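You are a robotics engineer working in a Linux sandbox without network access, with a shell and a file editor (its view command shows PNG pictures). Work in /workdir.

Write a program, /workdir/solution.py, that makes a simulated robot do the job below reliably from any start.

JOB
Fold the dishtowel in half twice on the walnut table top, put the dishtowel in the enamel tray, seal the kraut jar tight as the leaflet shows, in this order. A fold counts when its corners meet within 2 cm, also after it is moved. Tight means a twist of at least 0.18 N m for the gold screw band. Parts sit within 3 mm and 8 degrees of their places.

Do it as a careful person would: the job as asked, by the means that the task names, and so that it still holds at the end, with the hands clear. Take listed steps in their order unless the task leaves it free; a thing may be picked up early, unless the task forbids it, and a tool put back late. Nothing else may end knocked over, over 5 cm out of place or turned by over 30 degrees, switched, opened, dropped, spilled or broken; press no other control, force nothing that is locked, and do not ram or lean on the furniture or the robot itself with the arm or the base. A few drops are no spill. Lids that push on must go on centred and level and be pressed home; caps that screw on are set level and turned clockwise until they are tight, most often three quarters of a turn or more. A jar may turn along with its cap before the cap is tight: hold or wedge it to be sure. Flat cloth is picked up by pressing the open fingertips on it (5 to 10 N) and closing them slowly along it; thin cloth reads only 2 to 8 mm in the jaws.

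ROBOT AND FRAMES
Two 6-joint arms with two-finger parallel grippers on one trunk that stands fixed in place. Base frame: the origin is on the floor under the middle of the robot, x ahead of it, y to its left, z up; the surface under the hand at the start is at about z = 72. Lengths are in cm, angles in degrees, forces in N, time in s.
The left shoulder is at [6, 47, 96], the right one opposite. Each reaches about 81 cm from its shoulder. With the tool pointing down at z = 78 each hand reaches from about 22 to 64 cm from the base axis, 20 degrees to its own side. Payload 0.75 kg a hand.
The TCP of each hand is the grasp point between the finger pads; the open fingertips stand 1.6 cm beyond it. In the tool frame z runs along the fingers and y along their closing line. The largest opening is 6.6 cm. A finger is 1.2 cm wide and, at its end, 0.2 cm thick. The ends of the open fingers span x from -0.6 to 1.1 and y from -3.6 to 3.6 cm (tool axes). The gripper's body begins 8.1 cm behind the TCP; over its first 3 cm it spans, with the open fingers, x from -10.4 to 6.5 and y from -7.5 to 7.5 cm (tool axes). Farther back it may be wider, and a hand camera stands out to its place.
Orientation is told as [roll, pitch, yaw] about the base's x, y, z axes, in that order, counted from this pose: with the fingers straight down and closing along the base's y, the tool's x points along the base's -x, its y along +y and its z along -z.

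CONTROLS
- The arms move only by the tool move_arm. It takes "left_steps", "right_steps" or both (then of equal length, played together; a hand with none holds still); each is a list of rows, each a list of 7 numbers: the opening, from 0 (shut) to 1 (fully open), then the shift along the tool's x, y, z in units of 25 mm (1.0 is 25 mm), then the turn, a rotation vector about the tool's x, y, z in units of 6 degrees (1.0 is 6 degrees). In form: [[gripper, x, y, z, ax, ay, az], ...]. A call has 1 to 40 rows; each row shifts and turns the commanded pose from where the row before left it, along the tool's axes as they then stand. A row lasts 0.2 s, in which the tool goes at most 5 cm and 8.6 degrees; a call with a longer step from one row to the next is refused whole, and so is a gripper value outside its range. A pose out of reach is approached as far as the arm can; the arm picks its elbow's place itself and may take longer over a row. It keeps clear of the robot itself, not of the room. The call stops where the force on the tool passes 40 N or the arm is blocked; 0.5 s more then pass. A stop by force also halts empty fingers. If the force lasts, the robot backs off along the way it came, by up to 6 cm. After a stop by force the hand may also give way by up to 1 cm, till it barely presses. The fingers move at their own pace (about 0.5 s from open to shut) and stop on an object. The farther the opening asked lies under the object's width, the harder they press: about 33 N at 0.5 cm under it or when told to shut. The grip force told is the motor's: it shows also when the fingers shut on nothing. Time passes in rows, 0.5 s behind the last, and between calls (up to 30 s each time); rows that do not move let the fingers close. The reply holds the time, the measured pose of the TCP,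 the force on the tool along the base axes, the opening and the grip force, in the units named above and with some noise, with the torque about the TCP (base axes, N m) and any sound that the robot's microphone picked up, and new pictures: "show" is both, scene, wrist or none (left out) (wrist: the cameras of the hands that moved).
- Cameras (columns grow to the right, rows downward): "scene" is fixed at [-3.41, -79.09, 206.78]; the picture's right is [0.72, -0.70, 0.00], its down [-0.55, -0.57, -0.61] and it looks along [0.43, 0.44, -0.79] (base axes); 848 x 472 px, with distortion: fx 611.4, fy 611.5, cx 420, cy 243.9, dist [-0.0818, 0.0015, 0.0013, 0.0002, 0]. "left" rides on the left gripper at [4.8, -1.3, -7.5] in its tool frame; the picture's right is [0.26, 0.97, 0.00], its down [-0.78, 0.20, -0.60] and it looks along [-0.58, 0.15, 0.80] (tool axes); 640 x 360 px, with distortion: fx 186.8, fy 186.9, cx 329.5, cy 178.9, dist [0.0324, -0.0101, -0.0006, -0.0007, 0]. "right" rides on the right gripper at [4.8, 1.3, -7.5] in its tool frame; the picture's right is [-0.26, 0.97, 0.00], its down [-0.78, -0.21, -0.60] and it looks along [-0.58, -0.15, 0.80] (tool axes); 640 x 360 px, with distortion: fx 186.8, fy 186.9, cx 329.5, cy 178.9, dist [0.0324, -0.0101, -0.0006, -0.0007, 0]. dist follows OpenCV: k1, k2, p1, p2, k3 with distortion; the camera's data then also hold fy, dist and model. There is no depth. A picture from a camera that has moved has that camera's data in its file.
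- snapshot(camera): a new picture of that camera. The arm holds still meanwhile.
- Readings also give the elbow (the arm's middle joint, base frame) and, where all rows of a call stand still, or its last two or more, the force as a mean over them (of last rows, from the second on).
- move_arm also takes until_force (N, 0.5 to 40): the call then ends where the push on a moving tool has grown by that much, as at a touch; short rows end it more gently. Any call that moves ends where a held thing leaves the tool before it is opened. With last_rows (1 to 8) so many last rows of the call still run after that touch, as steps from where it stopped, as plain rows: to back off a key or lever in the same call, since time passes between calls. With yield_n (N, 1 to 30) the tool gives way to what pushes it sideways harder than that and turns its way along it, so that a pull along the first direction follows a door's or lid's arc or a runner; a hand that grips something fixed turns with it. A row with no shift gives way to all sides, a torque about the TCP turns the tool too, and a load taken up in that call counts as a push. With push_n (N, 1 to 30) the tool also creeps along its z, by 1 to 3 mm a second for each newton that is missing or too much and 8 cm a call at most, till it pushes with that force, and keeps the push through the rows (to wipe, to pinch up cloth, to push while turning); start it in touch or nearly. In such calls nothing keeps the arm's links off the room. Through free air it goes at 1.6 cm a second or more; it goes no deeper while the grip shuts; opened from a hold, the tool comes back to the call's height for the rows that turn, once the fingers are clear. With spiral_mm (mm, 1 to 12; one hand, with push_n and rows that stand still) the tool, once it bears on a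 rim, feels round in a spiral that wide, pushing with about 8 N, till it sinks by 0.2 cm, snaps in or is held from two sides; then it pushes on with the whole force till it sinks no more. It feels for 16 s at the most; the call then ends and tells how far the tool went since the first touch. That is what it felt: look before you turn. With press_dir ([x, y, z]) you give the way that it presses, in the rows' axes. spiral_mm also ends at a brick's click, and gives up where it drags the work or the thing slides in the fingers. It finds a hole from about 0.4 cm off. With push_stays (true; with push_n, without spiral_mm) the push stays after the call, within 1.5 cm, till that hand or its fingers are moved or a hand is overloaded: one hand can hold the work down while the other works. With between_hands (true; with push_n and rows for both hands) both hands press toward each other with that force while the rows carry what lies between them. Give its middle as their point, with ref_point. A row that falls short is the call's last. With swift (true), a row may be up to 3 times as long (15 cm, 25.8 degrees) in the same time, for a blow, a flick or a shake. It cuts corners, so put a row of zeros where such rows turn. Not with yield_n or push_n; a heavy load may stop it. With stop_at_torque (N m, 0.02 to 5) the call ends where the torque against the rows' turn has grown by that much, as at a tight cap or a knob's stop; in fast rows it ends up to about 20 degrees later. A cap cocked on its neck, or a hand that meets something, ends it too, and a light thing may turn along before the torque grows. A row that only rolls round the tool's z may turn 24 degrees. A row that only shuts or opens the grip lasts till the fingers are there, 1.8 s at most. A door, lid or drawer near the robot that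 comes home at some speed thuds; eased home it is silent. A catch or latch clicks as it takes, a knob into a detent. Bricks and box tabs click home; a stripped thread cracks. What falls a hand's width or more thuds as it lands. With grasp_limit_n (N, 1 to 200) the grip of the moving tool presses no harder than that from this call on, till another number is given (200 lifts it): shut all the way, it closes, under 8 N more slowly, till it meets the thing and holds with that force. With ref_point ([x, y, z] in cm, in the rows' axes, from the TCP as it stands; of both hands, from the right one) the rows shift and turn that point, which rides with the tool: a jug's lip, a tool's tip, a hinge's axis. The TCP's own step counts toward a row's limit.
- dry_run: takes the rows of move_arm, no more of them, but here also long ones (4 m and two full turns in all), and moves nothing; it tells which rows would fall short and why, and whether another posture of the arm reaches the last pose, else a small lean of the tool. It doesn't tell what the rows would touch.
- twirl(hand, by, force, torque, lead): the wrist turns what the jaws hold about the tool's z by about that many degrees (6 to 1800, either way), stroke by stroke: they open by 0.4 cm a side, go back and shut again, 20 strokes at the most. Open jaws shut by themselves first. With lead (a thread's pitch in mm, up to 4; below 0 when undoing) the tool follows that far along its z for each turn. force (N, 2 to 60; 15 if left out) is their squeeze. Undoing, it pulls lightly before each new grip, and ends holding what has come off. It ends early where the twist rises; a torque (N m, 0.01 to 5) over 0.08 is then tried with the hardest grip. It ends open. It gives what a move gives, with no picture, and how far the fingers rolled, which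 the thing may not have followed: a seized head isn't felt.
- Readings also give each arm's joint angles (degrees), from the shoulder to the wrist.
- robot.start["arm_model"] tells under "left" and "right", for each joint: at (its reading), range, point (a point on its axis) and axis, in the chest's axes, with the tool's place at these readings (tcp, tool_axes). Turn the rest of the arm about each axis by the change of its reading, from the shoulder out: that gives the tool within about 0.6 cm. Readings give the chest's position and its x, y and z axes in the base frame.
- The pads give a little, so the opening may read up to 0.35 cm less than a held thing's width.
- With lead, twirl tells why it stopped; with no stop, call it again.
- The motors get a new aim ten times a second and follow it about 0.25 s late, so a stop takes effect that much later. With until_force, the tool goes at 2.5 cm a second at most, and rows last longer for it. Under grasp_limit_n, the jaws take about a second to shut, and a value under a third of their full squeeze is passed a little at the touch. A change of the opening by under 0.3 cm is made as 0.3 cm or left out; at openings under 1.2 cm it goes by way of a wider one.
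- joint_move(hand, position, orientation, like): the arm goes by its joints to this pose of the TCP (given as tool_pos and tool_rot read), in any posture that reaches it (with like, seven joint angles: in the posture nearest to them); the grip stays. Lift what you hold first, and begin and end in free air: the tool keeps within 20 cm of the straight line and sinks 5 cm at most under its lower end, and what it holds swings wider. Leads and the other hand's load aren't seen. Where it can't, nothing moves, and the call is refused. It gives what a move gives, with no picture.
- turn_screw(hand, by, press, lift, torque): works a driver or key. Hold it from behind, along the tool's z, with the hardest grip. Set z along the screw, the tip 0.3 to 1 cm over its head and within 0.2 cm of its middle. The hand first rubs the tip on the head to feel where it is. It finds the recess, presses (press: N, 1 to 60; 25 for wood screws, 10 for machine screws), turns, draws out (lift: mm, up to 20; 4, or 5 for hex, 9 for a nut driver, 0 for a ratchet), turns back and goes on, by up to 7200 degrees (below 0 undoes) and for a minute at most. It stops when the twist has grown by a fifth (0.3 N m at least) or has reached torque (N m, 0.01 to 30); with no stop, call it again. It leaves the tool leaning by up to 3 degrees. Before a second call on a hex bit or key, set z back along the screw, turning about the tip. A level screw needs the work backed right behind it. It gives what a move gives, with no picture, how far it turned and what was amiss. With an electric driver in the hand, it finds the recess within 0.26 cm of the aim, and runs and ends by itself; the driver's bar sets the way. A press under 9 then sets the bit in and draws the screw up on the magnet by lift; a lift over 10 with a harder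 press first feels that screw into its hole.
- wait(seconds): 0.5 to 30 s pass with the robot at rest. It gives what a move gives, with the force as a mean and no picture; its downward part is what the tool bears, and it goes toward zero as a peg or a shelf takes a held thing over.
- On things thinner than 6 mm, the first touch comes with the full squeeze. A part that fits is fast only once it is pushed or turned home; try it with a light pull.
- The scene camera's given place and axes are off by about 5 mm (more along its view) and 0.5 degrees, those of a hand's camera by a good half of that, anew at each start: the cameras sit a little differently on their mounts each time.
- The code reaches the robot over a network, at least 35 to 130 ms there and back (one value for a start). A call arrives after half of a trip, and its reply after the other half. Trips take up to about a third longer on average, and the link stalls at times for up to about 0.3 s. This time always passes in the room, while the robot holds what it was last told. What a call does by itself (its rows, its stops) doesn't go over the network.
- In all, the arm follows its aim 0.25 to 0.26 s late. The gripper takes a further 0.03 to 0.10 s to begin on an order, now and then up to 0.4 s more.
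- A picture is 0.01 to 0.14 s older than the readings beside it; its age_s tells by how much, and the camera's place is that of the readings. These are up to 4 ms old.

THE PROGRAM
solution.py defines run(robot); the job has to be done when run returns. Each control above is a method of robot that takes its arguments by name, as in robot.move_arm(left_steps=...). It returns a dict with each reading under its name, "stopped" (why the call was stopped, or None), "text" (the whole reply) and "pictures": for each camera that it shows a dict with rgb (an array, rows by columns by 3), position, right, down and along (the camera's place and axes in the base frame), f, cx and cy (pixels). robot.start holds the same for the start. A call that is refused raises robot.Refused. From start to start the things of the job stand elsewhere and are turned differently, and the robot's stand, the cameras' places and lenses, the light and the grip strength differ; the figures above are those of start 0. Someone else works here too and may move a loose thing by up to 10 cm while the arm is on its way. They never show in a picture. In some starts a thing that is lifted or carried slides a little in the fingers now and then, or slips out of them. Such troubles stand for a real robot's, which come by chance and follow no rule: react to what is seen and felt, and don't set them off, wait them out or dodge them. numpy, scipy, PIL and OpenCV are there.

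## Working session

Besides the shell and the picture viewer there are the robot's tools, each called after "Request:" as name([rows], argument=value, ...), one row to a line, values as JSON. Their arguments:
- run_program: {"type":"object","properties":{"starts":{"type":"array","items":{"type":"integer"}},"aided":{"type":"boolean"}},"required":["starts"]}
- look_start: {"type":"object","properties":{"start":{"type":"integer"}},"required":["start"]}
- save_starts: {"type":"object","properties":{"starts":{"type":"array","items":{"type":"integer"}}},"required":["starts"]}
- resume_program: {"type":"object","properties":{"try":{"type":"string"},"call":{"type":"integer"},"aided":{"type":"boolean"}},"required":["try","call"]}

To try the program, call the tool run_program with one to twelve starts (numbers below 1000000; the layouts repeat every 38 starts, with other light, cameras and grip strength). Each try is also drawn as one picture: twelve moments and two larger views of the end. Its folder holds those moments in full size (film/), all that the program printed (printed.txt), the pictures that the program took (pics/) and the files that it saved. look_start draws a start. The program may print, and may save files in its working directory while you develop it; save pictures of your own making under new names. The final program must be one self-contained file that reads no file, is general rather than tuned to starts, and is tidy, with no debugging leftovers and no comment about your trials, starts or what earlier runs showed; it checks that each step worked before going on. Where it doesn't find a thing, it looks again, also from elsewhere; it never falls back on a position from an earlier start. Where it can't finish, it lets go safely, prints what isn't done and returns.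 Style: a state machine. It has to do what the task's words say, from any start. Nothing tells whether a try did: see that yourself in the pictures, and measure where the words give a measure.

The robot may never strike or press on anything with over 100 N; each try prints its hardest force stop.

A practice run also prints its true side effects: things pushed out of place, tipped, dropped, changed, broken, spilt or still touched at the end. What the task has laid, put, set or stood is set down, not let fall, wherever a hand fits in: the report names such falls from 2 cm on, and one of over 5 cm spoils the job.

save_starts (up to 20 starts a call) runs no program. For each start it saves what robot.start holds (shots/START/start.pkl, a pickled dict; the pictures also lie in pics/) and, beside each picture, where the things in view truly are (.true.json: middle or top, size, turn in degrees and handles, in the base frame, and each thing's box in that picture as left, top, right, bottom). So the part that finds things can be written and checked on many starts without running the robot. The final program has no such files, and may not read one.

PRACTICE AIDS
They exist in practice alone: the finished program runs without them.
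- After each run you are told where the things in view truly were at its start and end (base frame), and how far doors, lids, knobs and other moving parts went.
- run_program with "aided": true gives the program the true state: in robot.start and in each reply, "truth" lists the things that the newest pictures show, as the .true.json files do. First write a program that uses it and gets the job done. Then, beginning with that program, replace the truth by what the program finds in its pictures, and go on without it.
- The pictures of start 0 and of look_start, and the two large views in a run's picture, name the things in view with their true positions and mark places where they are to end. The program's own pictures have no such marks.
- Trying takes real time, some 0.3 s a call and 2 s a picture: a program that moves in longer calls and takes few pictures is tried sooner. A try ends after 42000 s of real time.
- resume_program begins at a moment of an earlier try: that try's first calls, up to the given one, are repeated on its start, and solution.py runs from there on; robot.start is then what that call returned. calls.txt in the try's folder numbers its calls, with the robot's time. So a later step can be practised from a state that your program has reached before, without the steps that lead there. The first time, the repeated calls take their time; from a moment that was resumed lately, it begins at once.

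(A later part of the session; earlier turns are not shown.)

View /workdir/v/a.png

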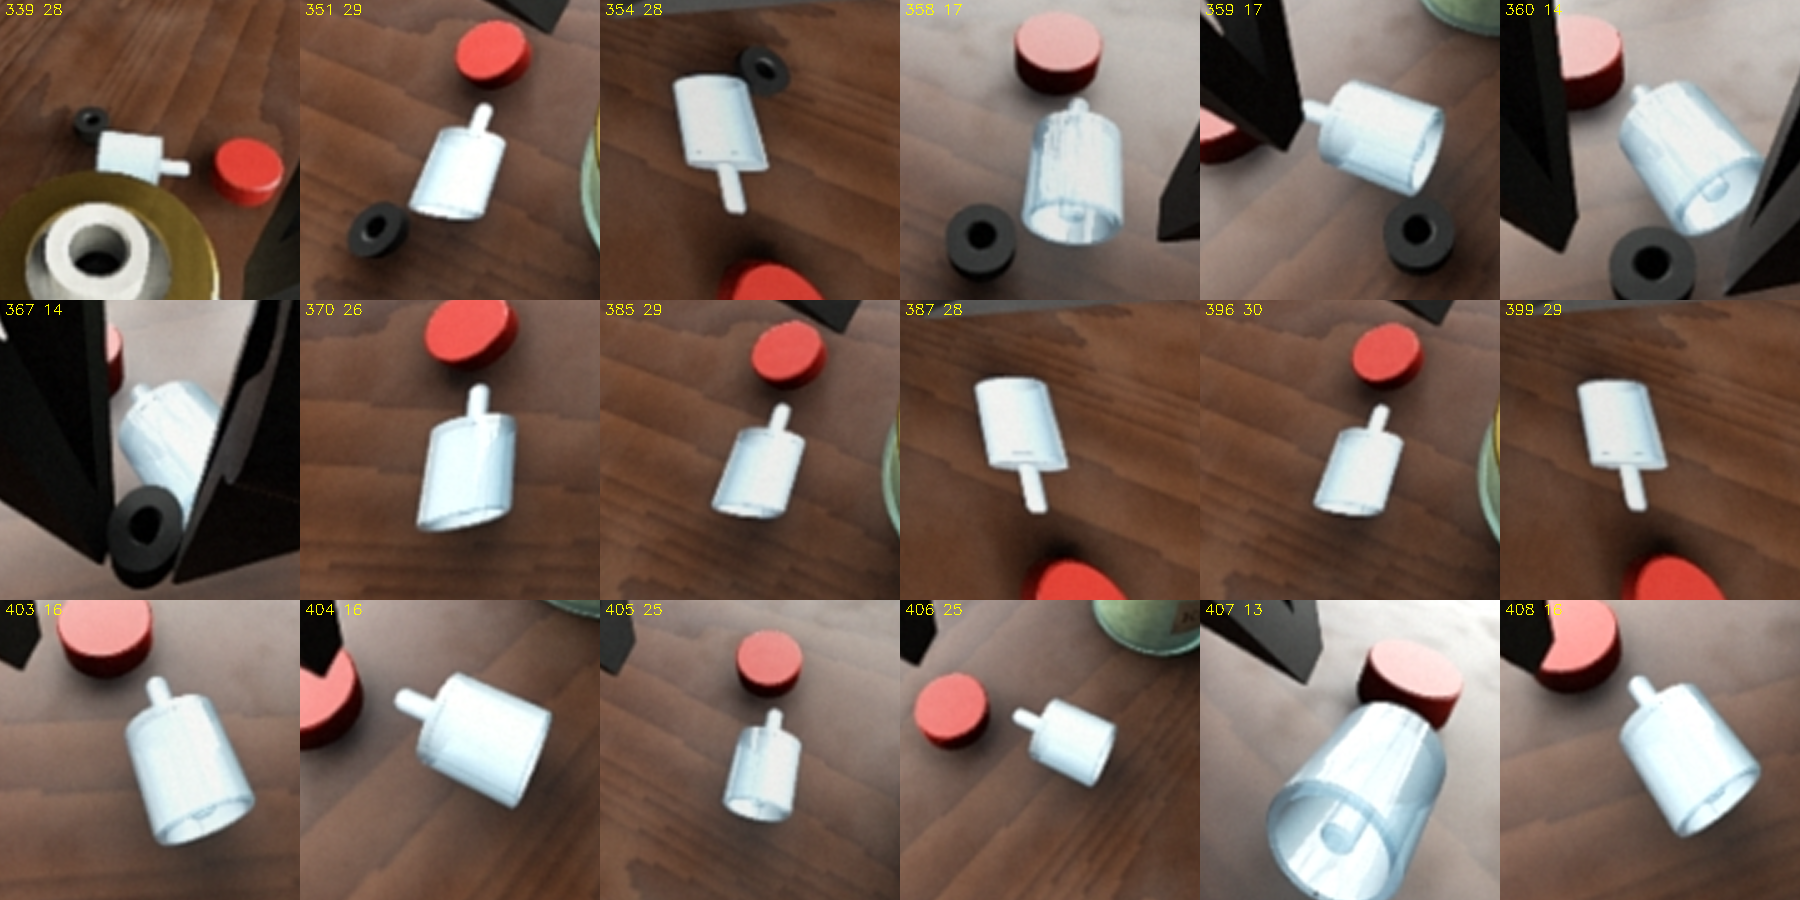

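```bash
cd /workdir; ls; wc -l src/*; cat src/a_base.py
```

```text
bak_036
bak_045
dev
mk.sh
mkfinal.sh
ov.py
ov.txt
ov2.py
pics
runs
shots
solution.py
src
start0
v
   314 src/a_base.py
   268 src/b_view.py
   111 src/c_rig.py
   212 src/d_body.py
   160 src/e_scene.py
   300 src/f_hand.py
   279 src/g_seal.py
   573 src/h_towel.py
   264 src/i_job.py
  2481 total
"""Fold a dishtowel twice, lay it in the tray, and seal the kraut jar with its airlock lid.

Lengths are in cm and angles in degrees. A pose is a pair (position, axes as columns).
"""
import collections
import contextlib
import functools
import itertools

import cv2
import numpy as np
from scipy import ndimage, optimize, sparse

X, Y, UP = np.eye(3)
TABLE = 72.0
FINGER = 1.6        # from the TCP to the fingertips
JAWS = 6.6          # largest opening
JOINTS = [0, 1, 3, 4, 5, 6]
POINTING_DOWN = np.diag([-1.0, 1.0, -1.0])
FINGER_SECTIONS = np.array([        # corners of a finger's cross sections, from its inner face
    [[-half, 0, z], [half, 0, z], [half, thick, z], [-half, thick, z]]
    for z, half, thick in ((1.6, 0.62, 0.25), (0, 0.9, 0.8), (-2.8, 1.5, 2.2), (-3.8, 2.2, 4.0), (-8, 2.4, 4.3))])


class Trouble(Exception):
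    """A step did not work."""


# ---------------------------------------------------------------- geometry

def norm(v):
    return np.linalg.norm(v, axis=-1)


def unit(v):
    v = np.asarray(v, float)
    return v / np.maximum(norm(v), 1e-12)[..., None]


def turn(vector):
    """Rotation matrix of a rotation vector."""
    return cv2.Rodrigues(np.radians(np.asarray(vector, float)))[0]


def turn_of(matrix):
    """Rotation vector of a rotation matrix."""
    half = (matrix - matrix.T)[[2, 0, 1], [1, 2, 0]] / 2
    cosine = (np.trace(matrix) - 1) / 2
    if cosine < -0.99:
        return np.degrees(cv2.Rodrigues(np.ascontiguousarray(matrix))[0].ravel())
    return unit(half) * np.degrees(np.arctan2(norm(half), cosine))


def angle(a, b):
    return np.degrees(np.arccos(np.clip(np.sum(unit(a) * unit(b), -1), -1, 1)))


def swing(a, b):
    """The smallest rotation that takes direction a to direction b."""
    return turn(unit(np.cross(a, b) + 1e-9 * Y) * angle(a, b))


def bearing(v):
    return np.degrees(np.arctan2(v[1], v[0]))


def toward(heading):
    return turn(UP * heading) @ X


def wrap(degrees, period=360):
    return (degrees + period / 2) % period - period / 2


def at_height(point, z):
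    return np.array([point[0], point[1], z], float)


def tool_axes(heading, tilt=0.0, roll=0.0):
    """Fingers down with the camera behind them, then tipped forward along the heading."""
    return turn(UP * heading) @ turn(-Y * tilt) @ turn(X * roll) @ POINTING_DOWN


def grid(low, high, step, z):
    """Points over a rectangle of the plane at height z, x along the rows and y along the columns."""
    xs, ys = (np.arange(low[k], high[k], step) for k in (0, 1))
    return np.stack(np.meshgrid(xs, ys, [z], indexing="ij"), -1)[:, :, 0]


def box_distance(beyond):
    """Signed distance from a box, given how far points lie beyond its faces."""
    return norm(np.maximum(beyond, 0)) + np.minimum(beyond.max(-1), 0)


def raised(pose, height):
    return pose[0] + UP * height, pose[1]


def cross_matrix(v):
    return np.cross(np.eye(3), v[..., None, :])


# ---------------------------------------------------------------- arms

class Arm:
    """Kinematics of one arm, with its calibration and an estimate of its joints' friction.

    A joint moves only once its command leads it by more than its friction holds. The lead
    needed is the middle of that dead band plus or minus its half width; both are tracked.
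    """

    STIFFNESS = np.array([300.0, 300, 300, 60, 60, 60])     # N cm per degree
    HALF_BAND = np.array([0.16, 0.0, 0.45, 0.18, 0.25, 0.16])
    FINE_GAIN = np.array([4.0, 22, 6, 2, 2.5, 1.5])         # lead per degree still to go

    def __init__(self, name, reading):
        self.name = name
        model = reading["arm_model"][name]
        chest = np.round(reading["chest position"], 1)
        self.home = np.array(model["at"])[JOINTS]
        self.limits = np.array(model["range"])[JOINTS]
        self.pivots = np.array(model["point"])[JOINTS] + chest
        self.hinges = unit(np.array(model["axis"])[JOINTS])
        self.tool = np.array(model["tcp"]) + chest, turn(turn_of(np.array(model["tool_axes"]).T))
        self.shoulder = self.pivots[1]
        self.hand = np.sign(self.hinges[0, 2])          # the arms are mirror images
        self.wrist_length = norm(self.tool[0] - self.pivots[4])
        self.span = norm(self.pivots[2] - self.shoulder) + norm(self.pivots[4] - self.pivots[2])
        self.offsets, self.sag, self.white = np.zeros(6), np.zeros(6), np.ones(3)
        self.band = np.zeros((6, 2))
        self.band_doubt = np.tile(np.diag([0.5, 0.04]) ** 2, (6, 1, 1))
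        self.read(reading)
        self.opening = self.width
        self.forget_command()
        camera = reading["pictures"][name]
        position, axes = self.command
        self.mount = (axes.T @ (camera["position"] - position), axes.T @ camera_axes(camera))

    def forward(self, q):
        """Tool pose and Jacobian (per degree) for joint angles q."""
        axes, shift, hinges, pivots = np.eye(3), np.zeros(3), [], []
        for hinge, pivot, change in zip(self.hinges, self.pivots, q - self.home):
            hinges.append(axes @ hinge)
            pivots.append(axes @ pivot + shift)
            step = turn(hinge * change)
            shift = shift + axes @ (pivot - step @ pivot)
            axes = axes @ step
        position, hinges = axes @ self.tool[0] + shift, np.array(hinges)
        levers = np.radians(np.cross(hinges, position - np.array(pivots)))
        return position, axes @ self.tool[1], np.vstack([levers.T, hinges.T])

    def inverse(self, position, axes, q):
        for _ in range(60):
            p, r, jacobian = self.forward(q)
            error = np.r_[position - p, turn_of(axes @ r.T)]
            if np.abs(error).max() < 1e-3:
                break
            step = np.linalg.solve(jacobian.T @ jacobian + 1e-5 * np.eye(6), jacobian.T @ error)
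            q = q + step * min(1, 15 / np.abs(step).max())
        return q

    def levers(self, q):
        """Lever of the hand's weight about each joint."""
        _, axes, jacobian = self.forward(q)
        return -np.degrees(jacobian[2]) + np.cross(jacobian[3:].T, 11 * axes[:, 2])[:, 2]

    def true_pose(self, q):
        return self.forward(q + self.offsets + self.sag * self.levers(q))[:2]

    def joints_for(self, position, axes, near=None):
        """Joint readings at which the tool truly has this pose."""
        if near is None:
            near = np.array([0.0, 15, 90, 0, 70, 0])
            near[0] = self.hand * bearing(position - self.wrist_length * axes[:, 2] - self.shoulder)
            upright = swing(axes[:, 2], -UP) @ axes
            near[5] = wrap(near[0] - self.hand * bearing(-upright[:, 0]))
        q = self.inverse(position, axes, near + self.offsets) - self.offsets
        return q - self.sag * self.levers(q)

    def stretch(self, position, axes):
        """How much the arm lacks of being straight."""
        return self.span - norm(position - self.wrist_length * axes[:, 2] - self.shoulder)

    def reaches(self, position, axes, spare=2.5):
        if self.stretch(position, axes) < spare:
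            return False
        q = self.joints_for(position, axes)
        return bool(np.all((q > self.limits[:, 0] + 2) & (q < self.limits[:, 1] - 2)) and abs(q[3]) < 110 and q[4] > 18
                    and norm(self.true_pose(q)[0] - position) < 0.1)

    @property
    def pose(self):
        return self.true_pose(self.q)

    def camera_pose(self, q):
        position, axes = self.true_pose(q)
        return position + axes @ self.mount[0], axes @ self.mount[1]

    def read(self, reading):
        """Take the joint angles, refined by the tool's pose, whose position has finer digits."""
        roll, pitch, yaw = reading[self.name + "_tool_rot"]
        q = np.array(reading[self.name + "_joint angles"])[JOINTS]
        position, axes, jacobian = self.forward(q)
        error = np.r_[reading[self.name + "_tool_pos"] - position, turn_of(tool_axes(yaw, -pitch, roll) @ axes.T)]
        weighted = jacobian.T * [25, 25, 25, 1, 1, 1]
        self.q = q + np.linalg.solve(weighted @ jacobian + np.eye(6), weighted @ error)
        self.width = reading[self.name + "_gripper_width"]
        self.force = np.array(reading.get(self.name + "_mean force", reading[self.name + "_wrist_force"]))
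        self.torque = np.array(reading[self.name + "_wrist_torque"])

    def forget_command(self):
        """The robot has made the measured pose its commanded one."""
        self.aim = self.q.copy()
        self.command = self.forward(self.aim)[:2]
        self.goal, self.push = self.pose, np.zeros(3)
        self.band[:, 0] = 0
        self.band_doubt[:, 0, :] = self.band_doubt[:, :, 0] = 0
        self.band_doubt[:, 0, 0] = 0.3 ** 2

    def dead_band(self, q):
        load = max(self.levers(q)[1], 10)
        middle = self.band[:, 0] + [0, 0.4 - 0.026 * load, 0.05, 0, -0.05, 0]
        half = self.band[:, 1] + self.HALF_BAND + [0, 0.026 * load, 0, 0, 0, 0]
        return middle, np.maximum(half, 0.03)

    def learn_friction(self, before):
        """Kalman update of the dead bands after a move through free air."""
        middle, half = self.dead_band(self.q)
        travel = min(norm(self.q - before), 40)
        self.band_doubt += np.diag([0.04 + 0.008 * travel, 0.001 * travel]) ** 2
        for j in np.flatnonzero(np.abs(self.stroke) > 0.25):
            row = np.array([1, np.sign(self.stroke[j])])
            surprise = self.farthest[j] - self.q[j] - row[1] * half[j] - middle[j]
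            gain = self.band_doubt[j] @ row / (row @ self.band_doubt[j] @ row + 0.08 ** 2)
            self.band[j] += gain * surprise
            self.band_doubt[j] -= np.outer(gain, row @ self.band_doubt[j])
        self.band[:, 0] += 0.5 * (np.abs(self.stroke) <= 0.25) * np.clip(self.wanted - self.q, -0.15, 0.15)

    def error(self):
        """How far the fingers are from their goal."""
        (p0, r0), (p1, r1) = self.pose, self.goal
        return norm(p1 - p0) + 2 * np.radians(norm(turn_of(r0.T @ r1)))

    def split_turn(self, pose):
        """The turn from the goal to a pose, as a swing and a spin that the wrist's range allows."""
        whole, spin = self.goal[1].T @ pose[1], 0.0
        if norm(turn_of(whole)) > (45 if abs(self.q[5]) < 125 else 8):
            spin = self.hand * (self.joints_for(*pose)[5] - self.joints_for(*self.goal)[5])
        return turn_of(whole @ turn(-UP * spin)), spin

    def turn_to(self, pose):
        rest, spin = self.split_turn(pose)
        return norm(rest + UP * spin)

    def path(self, pose, count):
        """Poses on the straight way from the goal to a pose, which becomes the goal."""
        (p0, r0), (p1, r1) = self.goal, pose
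        rest, spin = self.split_turn(pose)
        self.goal = np.array(p1, float), r1
        return [(p0 + (p1 - p0) * t, r0 @ turn(rest * t) @ turn(UP * spin * t))
                for t in np.arange(1, count + 1) / count]

    def row_toward(self, aim, opening):
        """The longest allowed row toward these joint angles."""
        self.aim = aim
        position, axes, _ = self.forward(aim)
        shift = self.command[1].T @ (position - self.command[0])
        spin = turn_of(self.command[1].T @ axes)
        share = 1 / max(1, norm(shift) / 4.9, norm(spin) / 8.5)
        self.arrived = share == 1
        self.command = self.command[0] + self.command[1] @ shift * share, self.command[1] @ turn(spin * share)
        return [float(np.clip(opening / JAWS, 0, 1)), *(shift * share / 2.5).tolist(), *(spin * share / 6).tolist()]

    def rows(self, poses, openings, pushes):
        """Rows that lead each joint by its friction, and by what makes the tool push as asked."""
        rows, q = [], self.q
        self.wanted, self.stroke = self.q, np.zeros(6)
        for pose, opening, push in zip(poses, openings, pushes):
            q = self.joints_for(*pose, q)
            step = q - self.wanted
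            self.stroke = np.where(step * self.stroke < -1e-4, 0, self.stroke) + step
            self.wanted = q
            middle, half = self.dead_band(q)
            lead = middle + half * np.tanh(self.FINE_GAIN * self.stroke / half)
            lead += np.degrees(self.forward(q)[2][:3].T @ push) / self.STIFFNESS
            rows.append(self.row_toward(q + lead, opening))
        while not self.arrived:
            rows.append(self.row_toward(self.aim, self.opening))
        self.farthest = self.aim
        return rows

    def stirring_rows(self, point, shift, radius, phase):
        """Rows that shift a point of the tool and swing it out and back in a level spiral.

        The motion comes mostly from the wrist, so that the big joints keep pressing down.
        """
        position, _, jacobian = self.forward(self.q)
        ease = np.array([0.3, 0, 0.1, 1, 1, 0])
        motion = jacobian[:3] + np.radians(np.cross(jacobian[3:].T, point - position)).T
        joints = ease[:, None] * np.linalg.pinv(motion * ease)
        centre = self.aim + joints @ shift
        offsets = [radius * np.sin(np.pi * step / 18) ** 0.6 * toward(phase + 55 * step) for step in range(1, 18)]
        return [self.row_toward(centre + joints @ offset, self.opening) for offset in offsets + [np.zeros(3)]]

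    def rolling_rows(self, degrees, pace):
        """Rows that turn the last joint alone, clockwise as seen from behind the hand."""
        count, spin = int(np.ceil(abs(degrees) / pace)), turn(UP * degrees)
        self.command, self.goal = (self.command[0], self.command[1] @ spin), (self.goal[0], self.goal[1] @ spin)
        self.aim = self.inverse(*self.command, self.aim + np.eye(6)[5] * self.hand * degrees)
        return [[float(self.opening / JAWS), 0, 0, 0, 0, 0, float(degrees / count / 6)]] * count

    def resting_row(self):
        """A row that takes the lead off the joints, which would else creep on."""
        return self.row_toward(self.wanted + self.dead_band(self.wanted)[0], self.opening)
```

```bash
cd /workdir; cat src/f_hand.py
```

```text
# ---------------------------------------------------------------- handling the round things

GRIPS = {       # radius, the stretch of the body's height that the fingertips may take, and the force
    "jar": (2.55, 10.2, 11.2, 200), "weight": (0.475, 0.95, 2.0, 20), "gasket": (2.55, 0.05, 0.4, 14),
    "lid": (1.19, 1.1, 2.0, 20), "band": (2.88, 0.8, 1.5, 200), "bung": (1.1, 1.15, 1.6, 12),
    "chamber": (1.6, 2.0, 3.6, 16), "bell": (0.95, 2.2, 2.7, 10), "cap": (1.9, 0.4, 1.2, 14),
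}
OVERVIEW = ((33, 18), (31, 36), (35, 53), (52, 53), (66, 47), (49, 35), (64, 28), (50, 16))
FARTHER = ((50, -4), (34, -4))


def grip_opening(name):
    return min(2 * GRIPS[name][0] + 1.4, JAWS)


def nominal_load(name, slant, deeper=0.0):
    """A body in the frame of a tool that grips it at this angle to its axis."""
    _, low, high, _ = GRIPS[name]
    axis = UP @ tool_axes(0, slant)
    height = (low + high) / 2 + ((high - low) / 2 - 0.62 * abs(axis[0]) + deeper) * axis[2]
    beyond = (UP - axis * axis[2]) * 0.55 / max(abs(axis[0]), 0.5)
    return Body(name, FINGER * UP - beyond - axis * height, axis)


def bringing(load, target, axes):
    """The tool pose, turned as little as can be from these axes, that has its load at a target."""
    axes = swing(axes @ load.axis, target.axis) @ axes
    return target.foot - axes @ load.foot, axes


class Handler:
    """Moves the hands among the things, and the round things with the left hand."""

    def __init__(self, rig, scene):
        self.rig, self.scene, self.arm = rig, scene, rig.left
        self.load = None        # the body in the left hand, in the tool's frame
        self.close_views = []   # of the body that was last looked for

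    def load_of(self, arm):
        return self.load if arm is self.arm else None

    def plan_for(self, arm):
        self.scene.mind_hand(next(other for other in self.rig.arms if other is not arm).goal)

    def hopping(self, way, margins, openings, load):
        """The poses of a way, raised where they would have less room than the margins."""
        lifts, steps = np.zeros(len(way)), np.arange(len(way))
        for k in steps:
            while lifts[k] < 20:
                lack = margins[k] - min(self.scene.room(raised(way[k], lifts[k]), width, load=load) for width in openings)
                if lack <= 0:
                    break
                lifts[k] += max(lack, 0.5)
        lifts = np.max(lifts - 2.0 * np.maximum(np.abs(steps - steps[:, None]) - 1, 0), 1)
        return [raised(step, lift) for step, lift in zip(way, lifts)]

    def travel(self, arm, pose, opening=None, look=False):
        """Take a hand to a pose, over whatever is in the way."""
        self.plan_for(arm)
        start, opening = arm.goal, arm.opening if opening is None else opening
        load = self.load_of(arm)
        count = int(max(norm(pose[0] - start[0]) / 2.7, arm.turn_to(pose) / 6.4)) + 1
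        way, arm.goal = [start] + arm.path(pose, count), start
        if not all(arm.reaches(*step) for step in way[1:-1] if arm.stretch(*step) > 3):
            way[1:-1] = map(arm.true_pose, np.linspace(arm.joints_for(*start, arm.q), arm.joints_for(*pose), count + 1)[1:-1])
            log('by joints') #DEV
        margins = [min(1.5, *(norm(p[:2] - end[:2]) / 2 + norm(turn_of(axes.T @ r)) / 12 - 0.3 for end, axes in (start, pose)))
                   for p, r in way]
        way = self.hopping(way, margins, [arm.width] if load else [arm.width, opening], load)
        for position, axes in way[1:-1]:
            position -= unit(at_height(position - arm.shoulder, 0)) * max(0, 3 - arm.stretch(position, axes))
        way = way[int(way[0][0][2] == start[0][2]):] + [pose] * int(way[-1][0][2] > pose[0][2] + 0.01)
        plans = {arm: [(*step, opening) for step in way]}
        return self.rig.move_and_look(plans, speed=20)[0] if look else self.rig.move(plans, speed=20, still=1)

    def park(self, arm):
        side = np.sign(arm.shoulder[1])
        self.travel(arm, (np.array([33, 30 * side, 95.0]), tool_axes(-45 * side, 10)), None if self.load_of(arm) else JAWS)

    def viewpoint(self, arm, spot, distance, steep, heading):
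        """A pose that sees a spot, as near as can be to this angle from the vertical and this heading."""
        self.plan_for(arm)
        sight = unit((1.8, 0, FINGER) - arm.mount[0])
        options = itertools.product(range(-180, 180, 15), range(-45, 46, 15), (0, 4, 8))
        for spin, lean, more in sorted(options, key=lambda o: abs(o[0]) / 4 + abs(o[1]) + 4 * o[2]):
            axes = tool_axes(heading + spin, steep + lean - angle(sight, UP))
            pose = spot - axes @ (arm.mount[0] + sight * (distance + more)), axes
            if arm.stretch(*pose) > 4 and self.scene.room(pose, JAWS, load=self.load_of(arm)) > 1.5 and arm.reaches(*pose):
                return pose
        raise Trouble("there is no way to look at " + str(spot.round()))

    def look_at(self, arm, *sight):
        return self.travel(arm, self.viewpoint(arm, *sight), None if self.load_of(arm) else JAWS, look=True)

    def overview(self, spots=OVERVIEW):
        return [self.look_at(self.arm, np.array([x, y, TABLE]), 27, 5, 100 if x > 45 and y > 5 else 60 * (y > 5)) for x, y in spots]

    def look_for(self, name, distance, span):
        """Search two views of the place where a body was. Returns whether it is within the span of there."""
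        spot, poses = self.scene.bodies[name].middle, []
        for spin in (60, -15):
            with contextlib.suppress(Trouble):
                poses.append(self.viewpoint(self.arm, spot, distance, 22, bearing(spot - self.arm.shoulder) + spin))
        self.close_views = [self.travel(self.arm, pose, JAWS, look=True) for pose in poses]
        return bool(poses) and self.scene.search(name, self.close_views, (spot - span, spot + span), SURE)

    def inspect(self, name):
        """Look at a body from close by, and search for it if it is not where it was."""
        bodies = self.scene.bodies
        for attempt in range(2):
            if last := bodies.get(name):
                if self.look_for(name, 16, 8) or self.look_for(name, 25, 20):
                    if norm(bodies[name].middle - last.middle) > 3:
                        self.look_for(name, 16, 8)
                    return bodies[name]
                del bodies[name]
            if attempt or not self.scene.search(name, self.overview(OVERVIEW + FARTHER), WHOLE_AREA):
                raise Trouble(f"the {name} is not to be found")

    def strain(self, load, pose):
        """By how much the arm is too straight: there its friction reads as a force that stops it."""
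        return max(0, (11 if load.name == "jar" else 5.5) - self.arm.stretch(*pose))

    def best_pose(self, load, target, heading, without=(), least_room=0.0):
        """A roomy and reachable tool pose that has a load at a target, near a heading; or None."""
        self.plan_for(self.arm)
        frame = turn(UP * bearing(target.axis)) @ turn(Y * target.lean)
        opening, options = grip_opening(load.name), []
        for spin in range(0, 360, 12):
            pose = bringing(load, target, frame @ tool_axes(spin) @ swing(load.axis, -UP))
            if angle(pose[1][:, 2], -UP) < 62 and abs(pose[1][2, 1]) < 0.3 and self.arm.stretch(*pose) > 2.5:
                room = min(self.scene.room(raised(pose, lift), opening, (load.name, *without)) for lift in (0, 4))
                cost = abs(wrap(bearing(np.cross(pose[1][:, 1], UP)) - heading)) / 90 - 3 * min(room, 0.6)
                cost += self.strain(load, pose) / 4
                options += [(cost, pose)] * bool(room > least_room)
        return next((pose for _, pose in sorted(options, key=lambda option: option[0])
                     if self.arm.reaches(*pose) and self.arm.reaches(*raised(pose, 4))), None)

    def grasps(self, body, limit=180, without=("peg",), least_room=0.0):
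        """Ways to pick a body up, as pairs of the load that it makes and the tool's pose; the best first."""
        found, slants = [], sorted({0, *range(-180, 181, 10), *range(-45, 46, 10)})
        for slant, deeper in itertools.product(slants, (0.5, 0.2, 0) if body.name == "gasket" else (0,)):
            if abs(slant) <= limit and abs(abs(slant) - body.lean) <= 50:
                load = nominal_load(body.name, slant, deeper)
                if pose := self.best_pose(load, body, bearing(body.middle - self.arm.shoulder) + 30, without, least_room):
                    found.append((abs(slant) + 7 * self.strain(load, pose) - 80 * deeper, load, pose))
        return [grasp[1:] for grasp in sorted(found, key=lambda grasp: grasp[0])]

    def pick(self, load, pose):
        """Pick a body up and hold it just clear of where it was."""
        rig, arm, name = self.rig, self.arm, load.name
        body, (radius, _, _, force) = self.scene.bodies[name], GRIPS[name]
        hover = body.hull()[:, 2].max() + 1.2 - (pose[0] + FINGER * pose[1][:, 2])[2]
        view = self.travel(arm, raised(pose, hover), grip_opening(name), look=True)
        others, slack = self.scene.others(), (1, 1, 0.08) + ((1, 1, 5) if 12 < body.lean < 168 else (0.1, 0.1, 0.1))
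        body = body.aligned([view], others, 0.8).fitted([view], others, slack)
        log('low look', describe(body)) #DEV
        if body.merit < (0.15 if name == "jar" else 0.35):
            raise Trouble(f"the {name} is no longer there")
        pose = bringing(load, body, pose[1])
        rig.move({arm: [raised(pose, hover - 0.6)]}, speed=6, still=1)
        rig.settle([arm], 0.15, 2)
        rig.move({arm: [pose]}, speed=5, still=1)
        rig.settle([arm], 0.08, 3)
        if name == "gasket" and body.bottom() < TABLE + 0.3 and body.lean < 8:
            rig.move({arm: [(*raised(pose, -0.15), None, -2.5 * UP)]}, speed=2, free=False, still=1)
        load = body.seen_from(arm.pose)
        log('at grasp', round(arm.error(), 2), load.foot, arm.force) #DEV
        rig.grip([arm], 0, 0, grasp_limit_n=force)
        log('gripped', arm.width) #DEV
        if not radius < arm.width < 2 * radius + 0.3:
            self.release(name)
            raise Trouble(f"the {name} is not in the fingers")
        self.load = load.moved(-Y * load.middle[1])
        del self.scene.bodies[name]

    def holds(self):
        if self.rig.stopped:        # a stop halts the fingers too
            self.rig.grip([self.arm], 0, 0)
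        return self.arm.width > GRIPS[self.load.name][0]

    def held(self):
        return self.load.carried(self.arm.pose)

    def measure_load(self, views, base=()):
        """Fit the load to the views; it may have slid in the fingers."""
        name, frame, others = self.load.name, self.arm.pose[1], self.scene.others()
        fit = self.held().fitted(views, others, (0.1, 0.1, 0.1, 0.5, 1.5, 0.5), (3, 2, 2, 1.5, 1.5), frame)
        if fit.merit < 0.75:
            guesses = [self.held().moved(0, turn(frame[:, 1] * lean)).aligned(views, others, 1.0, frame[:, [0, 2, 1]])
                       for lean in (0, -6, 6)]
            slid = max(guesses, key=lambda guess: guess.merit).fitted(views, others, (0.5, 0.1, 0.5, 1, 3, 1), frame=frame)
            fit = slid if slid.merit > fit.merit + 0.06 + 0.01 * angle(slid.axis, fit.axis) else fit
        self.load = fit.seen_from(self.arm.pose)
        log('load', self.load.foot, self.load.axis, 'merit', round(fit.merit, 2), 'w', self.arm.width, describe(fit)) #DEV
        if not self.holds():
            raise Trouble(f"the {name} has slipped out")

    def release(self, name, gap=1.2):
        """Open the fingers and draw the hand up."""
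        opening = min(max(self.arm.width, 2 * GRIPS[name][0]) + gap, JAWS)
        if self.load:
            self.scene.bodies[name], self.load = self.held(), None
        self.rig.grip([self.arm], opening, opening)
        self.rig.move({self.arm: [raised(self.arm.pose, 1.0)]}, speed=4, free=False)
        self.rig.move({self.arm: [raised(self.arm.goal, 3.5)]}, speed=8, still=1)

    def free_spots(self, body, avoid):
        """Places on the table within easy reach and away from a point, the best first."""
        spots = grid((max(self.scene.near_edge + 5, 28), 12), (58, 46), 2.0, TABLE + 0.5).reshape(-1, 3)
        gaps, reach = self.scene.gaps(spots, (body.name,)), norm((spots - self.arm.shoulder)[:, :2])
        cost = 0.05 * norm(spots - body.middle) + np.maximum(7 - gaps, 0) + 0.3 * np.maximum(np.abs(reach - 42) - 7, 0)
        cost += 0.6 * np.maximum(16 - norm(spots - avoid), 0)
        return spots[np.argsort(cost)[:9:3]]

    def relay(self, body, avoid):
        """Put a body down at a handier place away from a point: upright, or else so that it can be stood up next."""
        shoulder, spots = self.arm.shoulder, self.free_spots(body, avoid)
        targets = [Body(body.name, spot, turn(np.cross(UP, toward(bearing(spot - shoulder) + spin)) * lean) @ UP).resting(TABLE)
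                   for lean in ((0,) if body.lean < 45 else (0, 90) if body.lean < 120 else (90, 100))
                   for spin in ((180, 120, -120, 90, -90, 0) if lean else (0,)) for spot in spots]
        for least_room in (0, -0.5):
            for target, (load, pose) in itertools.product(targets, self.grasps(body, least_room=least_room)):
                if abs(angle(load.axis, -UP) - target.lean) < 51:
                    down = self.best_pose(load, target, bearing(target.foot - shoulder), (), least_room)
                    if down and (target.lean < 1 or least_room or self.grasps(target, 60)):
                        self.pick(load, pose)
                        return self.put_down(target, down[1])
        raise Trouble(f"there is no way to move the {body.name}")

    def lift(self):
        self.measure_load(self.rig.move_and_look({self.arm: [raised(self.arm.goal, 1.8)]}, speed=5))

    def put_down(self, target, axes):
        self.lift()
        self.measure_load([self.travel(self.arm, raised(bringing(self.load, target, axes), 1.5), look=True)])
        pose = bringing(self.load, target, axes)
        self.rig.move({self.arm: [raised(pose, 0.3)]}, speed=5, still=1)
        self.rig.settle([self.arm], 0.1, 2)
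        self.rig.move({self.arm: [(*raised(pose, -0.1), None, -UP)]}, speed=3, free=False, still=1)
        self.release(target.name)

    def set_aside(self):
        """Put down what is in the left hand, or give it up if it has slipped out."""
        if not self.load:
            return
        body, jar = self.held(), self.scene.bodies.get("jar")
        if self.holds() and body.name == "jar":
            self.rig.move({self.arm: [raised(self.arm.pose, TABLE - body.bottom())]}, speed=2, free=False, still=2, may_stop=True)
        elif self.holds() and not (jar and norm((body.foot - jar.foot)[:2]) < 1):
            return self.put_down(Body(body.name, self.free_spots(body, body.foot)[0], body.axis).resting(TABLE), self.arm.goal[1])
        self.release(body.name)
        self.scene.bodies[body.name] = body.resting(TABLE)

    def jar_route(self):
        """Points along a way among the things to a place where both hands can work at the jar."""
        jar = self.scene.bodies["jar"]
        points = grid((self.scene.near_edge + 6, -8), (78, 50), 1.0, TABLE + 1.2)
        index, points = np.arange(points[..., 0].size).reshape(points.shape[:2]), points.reshape(-1, 3)
        gaps = self.scene.gaps(points, ("jar",)) - jar.radius
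        reach = norm((points - self.arm.shoulder)[:, :2])
        toll = np.interp(gaps, (0.3, 0.7, 2), (40, 6, 1)) + np.interp(reach, (58, 70, 74), (0, 2, 200))
        a, b = np.hstack([[index[:-1, 1:-1].ravel(), np.roll(index, (-i, -j), (0, 1))[:-1, 1:-1].ravel()]
                          for i, j in ((0, 1), (1, 0), (1, 1), (1, -1))])
        graph = sparse.csr_matrix(((toll[a] + toll[b]) / 2 * norm(points[a] - points[b]), (a, b)), (len(points),) * 2)
        way, previous = sparse.csgraph.dijkstra(graph, False, norm(points - jar.foot).argmin(), True)
        cost = (0.03 * way + np.maximum(reach - 49, 0) ** 2 / 4 + np.maximum(8 - gaps, 0) ** 2 / 3 + 0.3 * np.maximum(points[:, 0] - 46, 0)
                + 0.5 * np.maximum(norm((points - self.rig.right.shoulder)[:, :2]) - 72, 0))
        route = [cost.argmin()]
        while previous[route[0]] >= 0:
            route.insert(0, previous[route[0]])
        return ndimage.uniform_filter1d(np.vstack([jar.foot, points[route]]), 3, 0, mode="nearest")

    def move_jar(self):
        rig, arm, jar = self.rig, self.arm, self.inspect("jar")
        route = self.jar_route()
        for name in PARTS:
            if name in self.scene.bodies and norm((self.scene.bodies[name].middle - route[-1])[:2]) < 11 and name != "gasket":
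                self.relay(self.inspect(name), route[-1])
        route = self.jar_route()
        log('route', route[0], route[-1], len(route)) #DEV
        for load, pose in self.grasps(jar, 50):
            way = [bringing(load, Body("jar", at_height(point, jar.foot[2])), pose[1]) for point in route[::-2][::-1]]
            if all(arm.reaches(*raised(step, 4)) and self.scene.room(step, JAWS, ("jar",)) > 0.5 for step in way):
                break
        else:
            raise Trouble("there is no way to move the jar")
        self.pick(load, pose)
        down = at_height(way[-1][0], arm.goal[0][2]), arm.goal[1]
        way = [(at_height(position, down[0][2] + 0.7), down[1]) for position, _ in [arm.goal] + way]
        way = [(*step, None, 6 * UP) for step in self.hopping(way, [0.4] * len(way), [arm.width], self.load)]
        log('jar lifts', max(w[0][2] for w in way) - down[0][2]) #DEV
        rig.move({arm: way[:1]}, speed=3, free=False, still=1)
        log('jar up', arm.pose[0] - arm.goal[0]) #DEV
        rig.move({arm: way[1:]}, speed=9, free=False, still=1)
        log('jar there', arm.pose[0] - arm.goal[0], arm.width, arm.force) #DEV
        rig.move({arm: [(*down, None, -UP)]}, speed=2, free=False, still=2)
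        self.release("jar")
```

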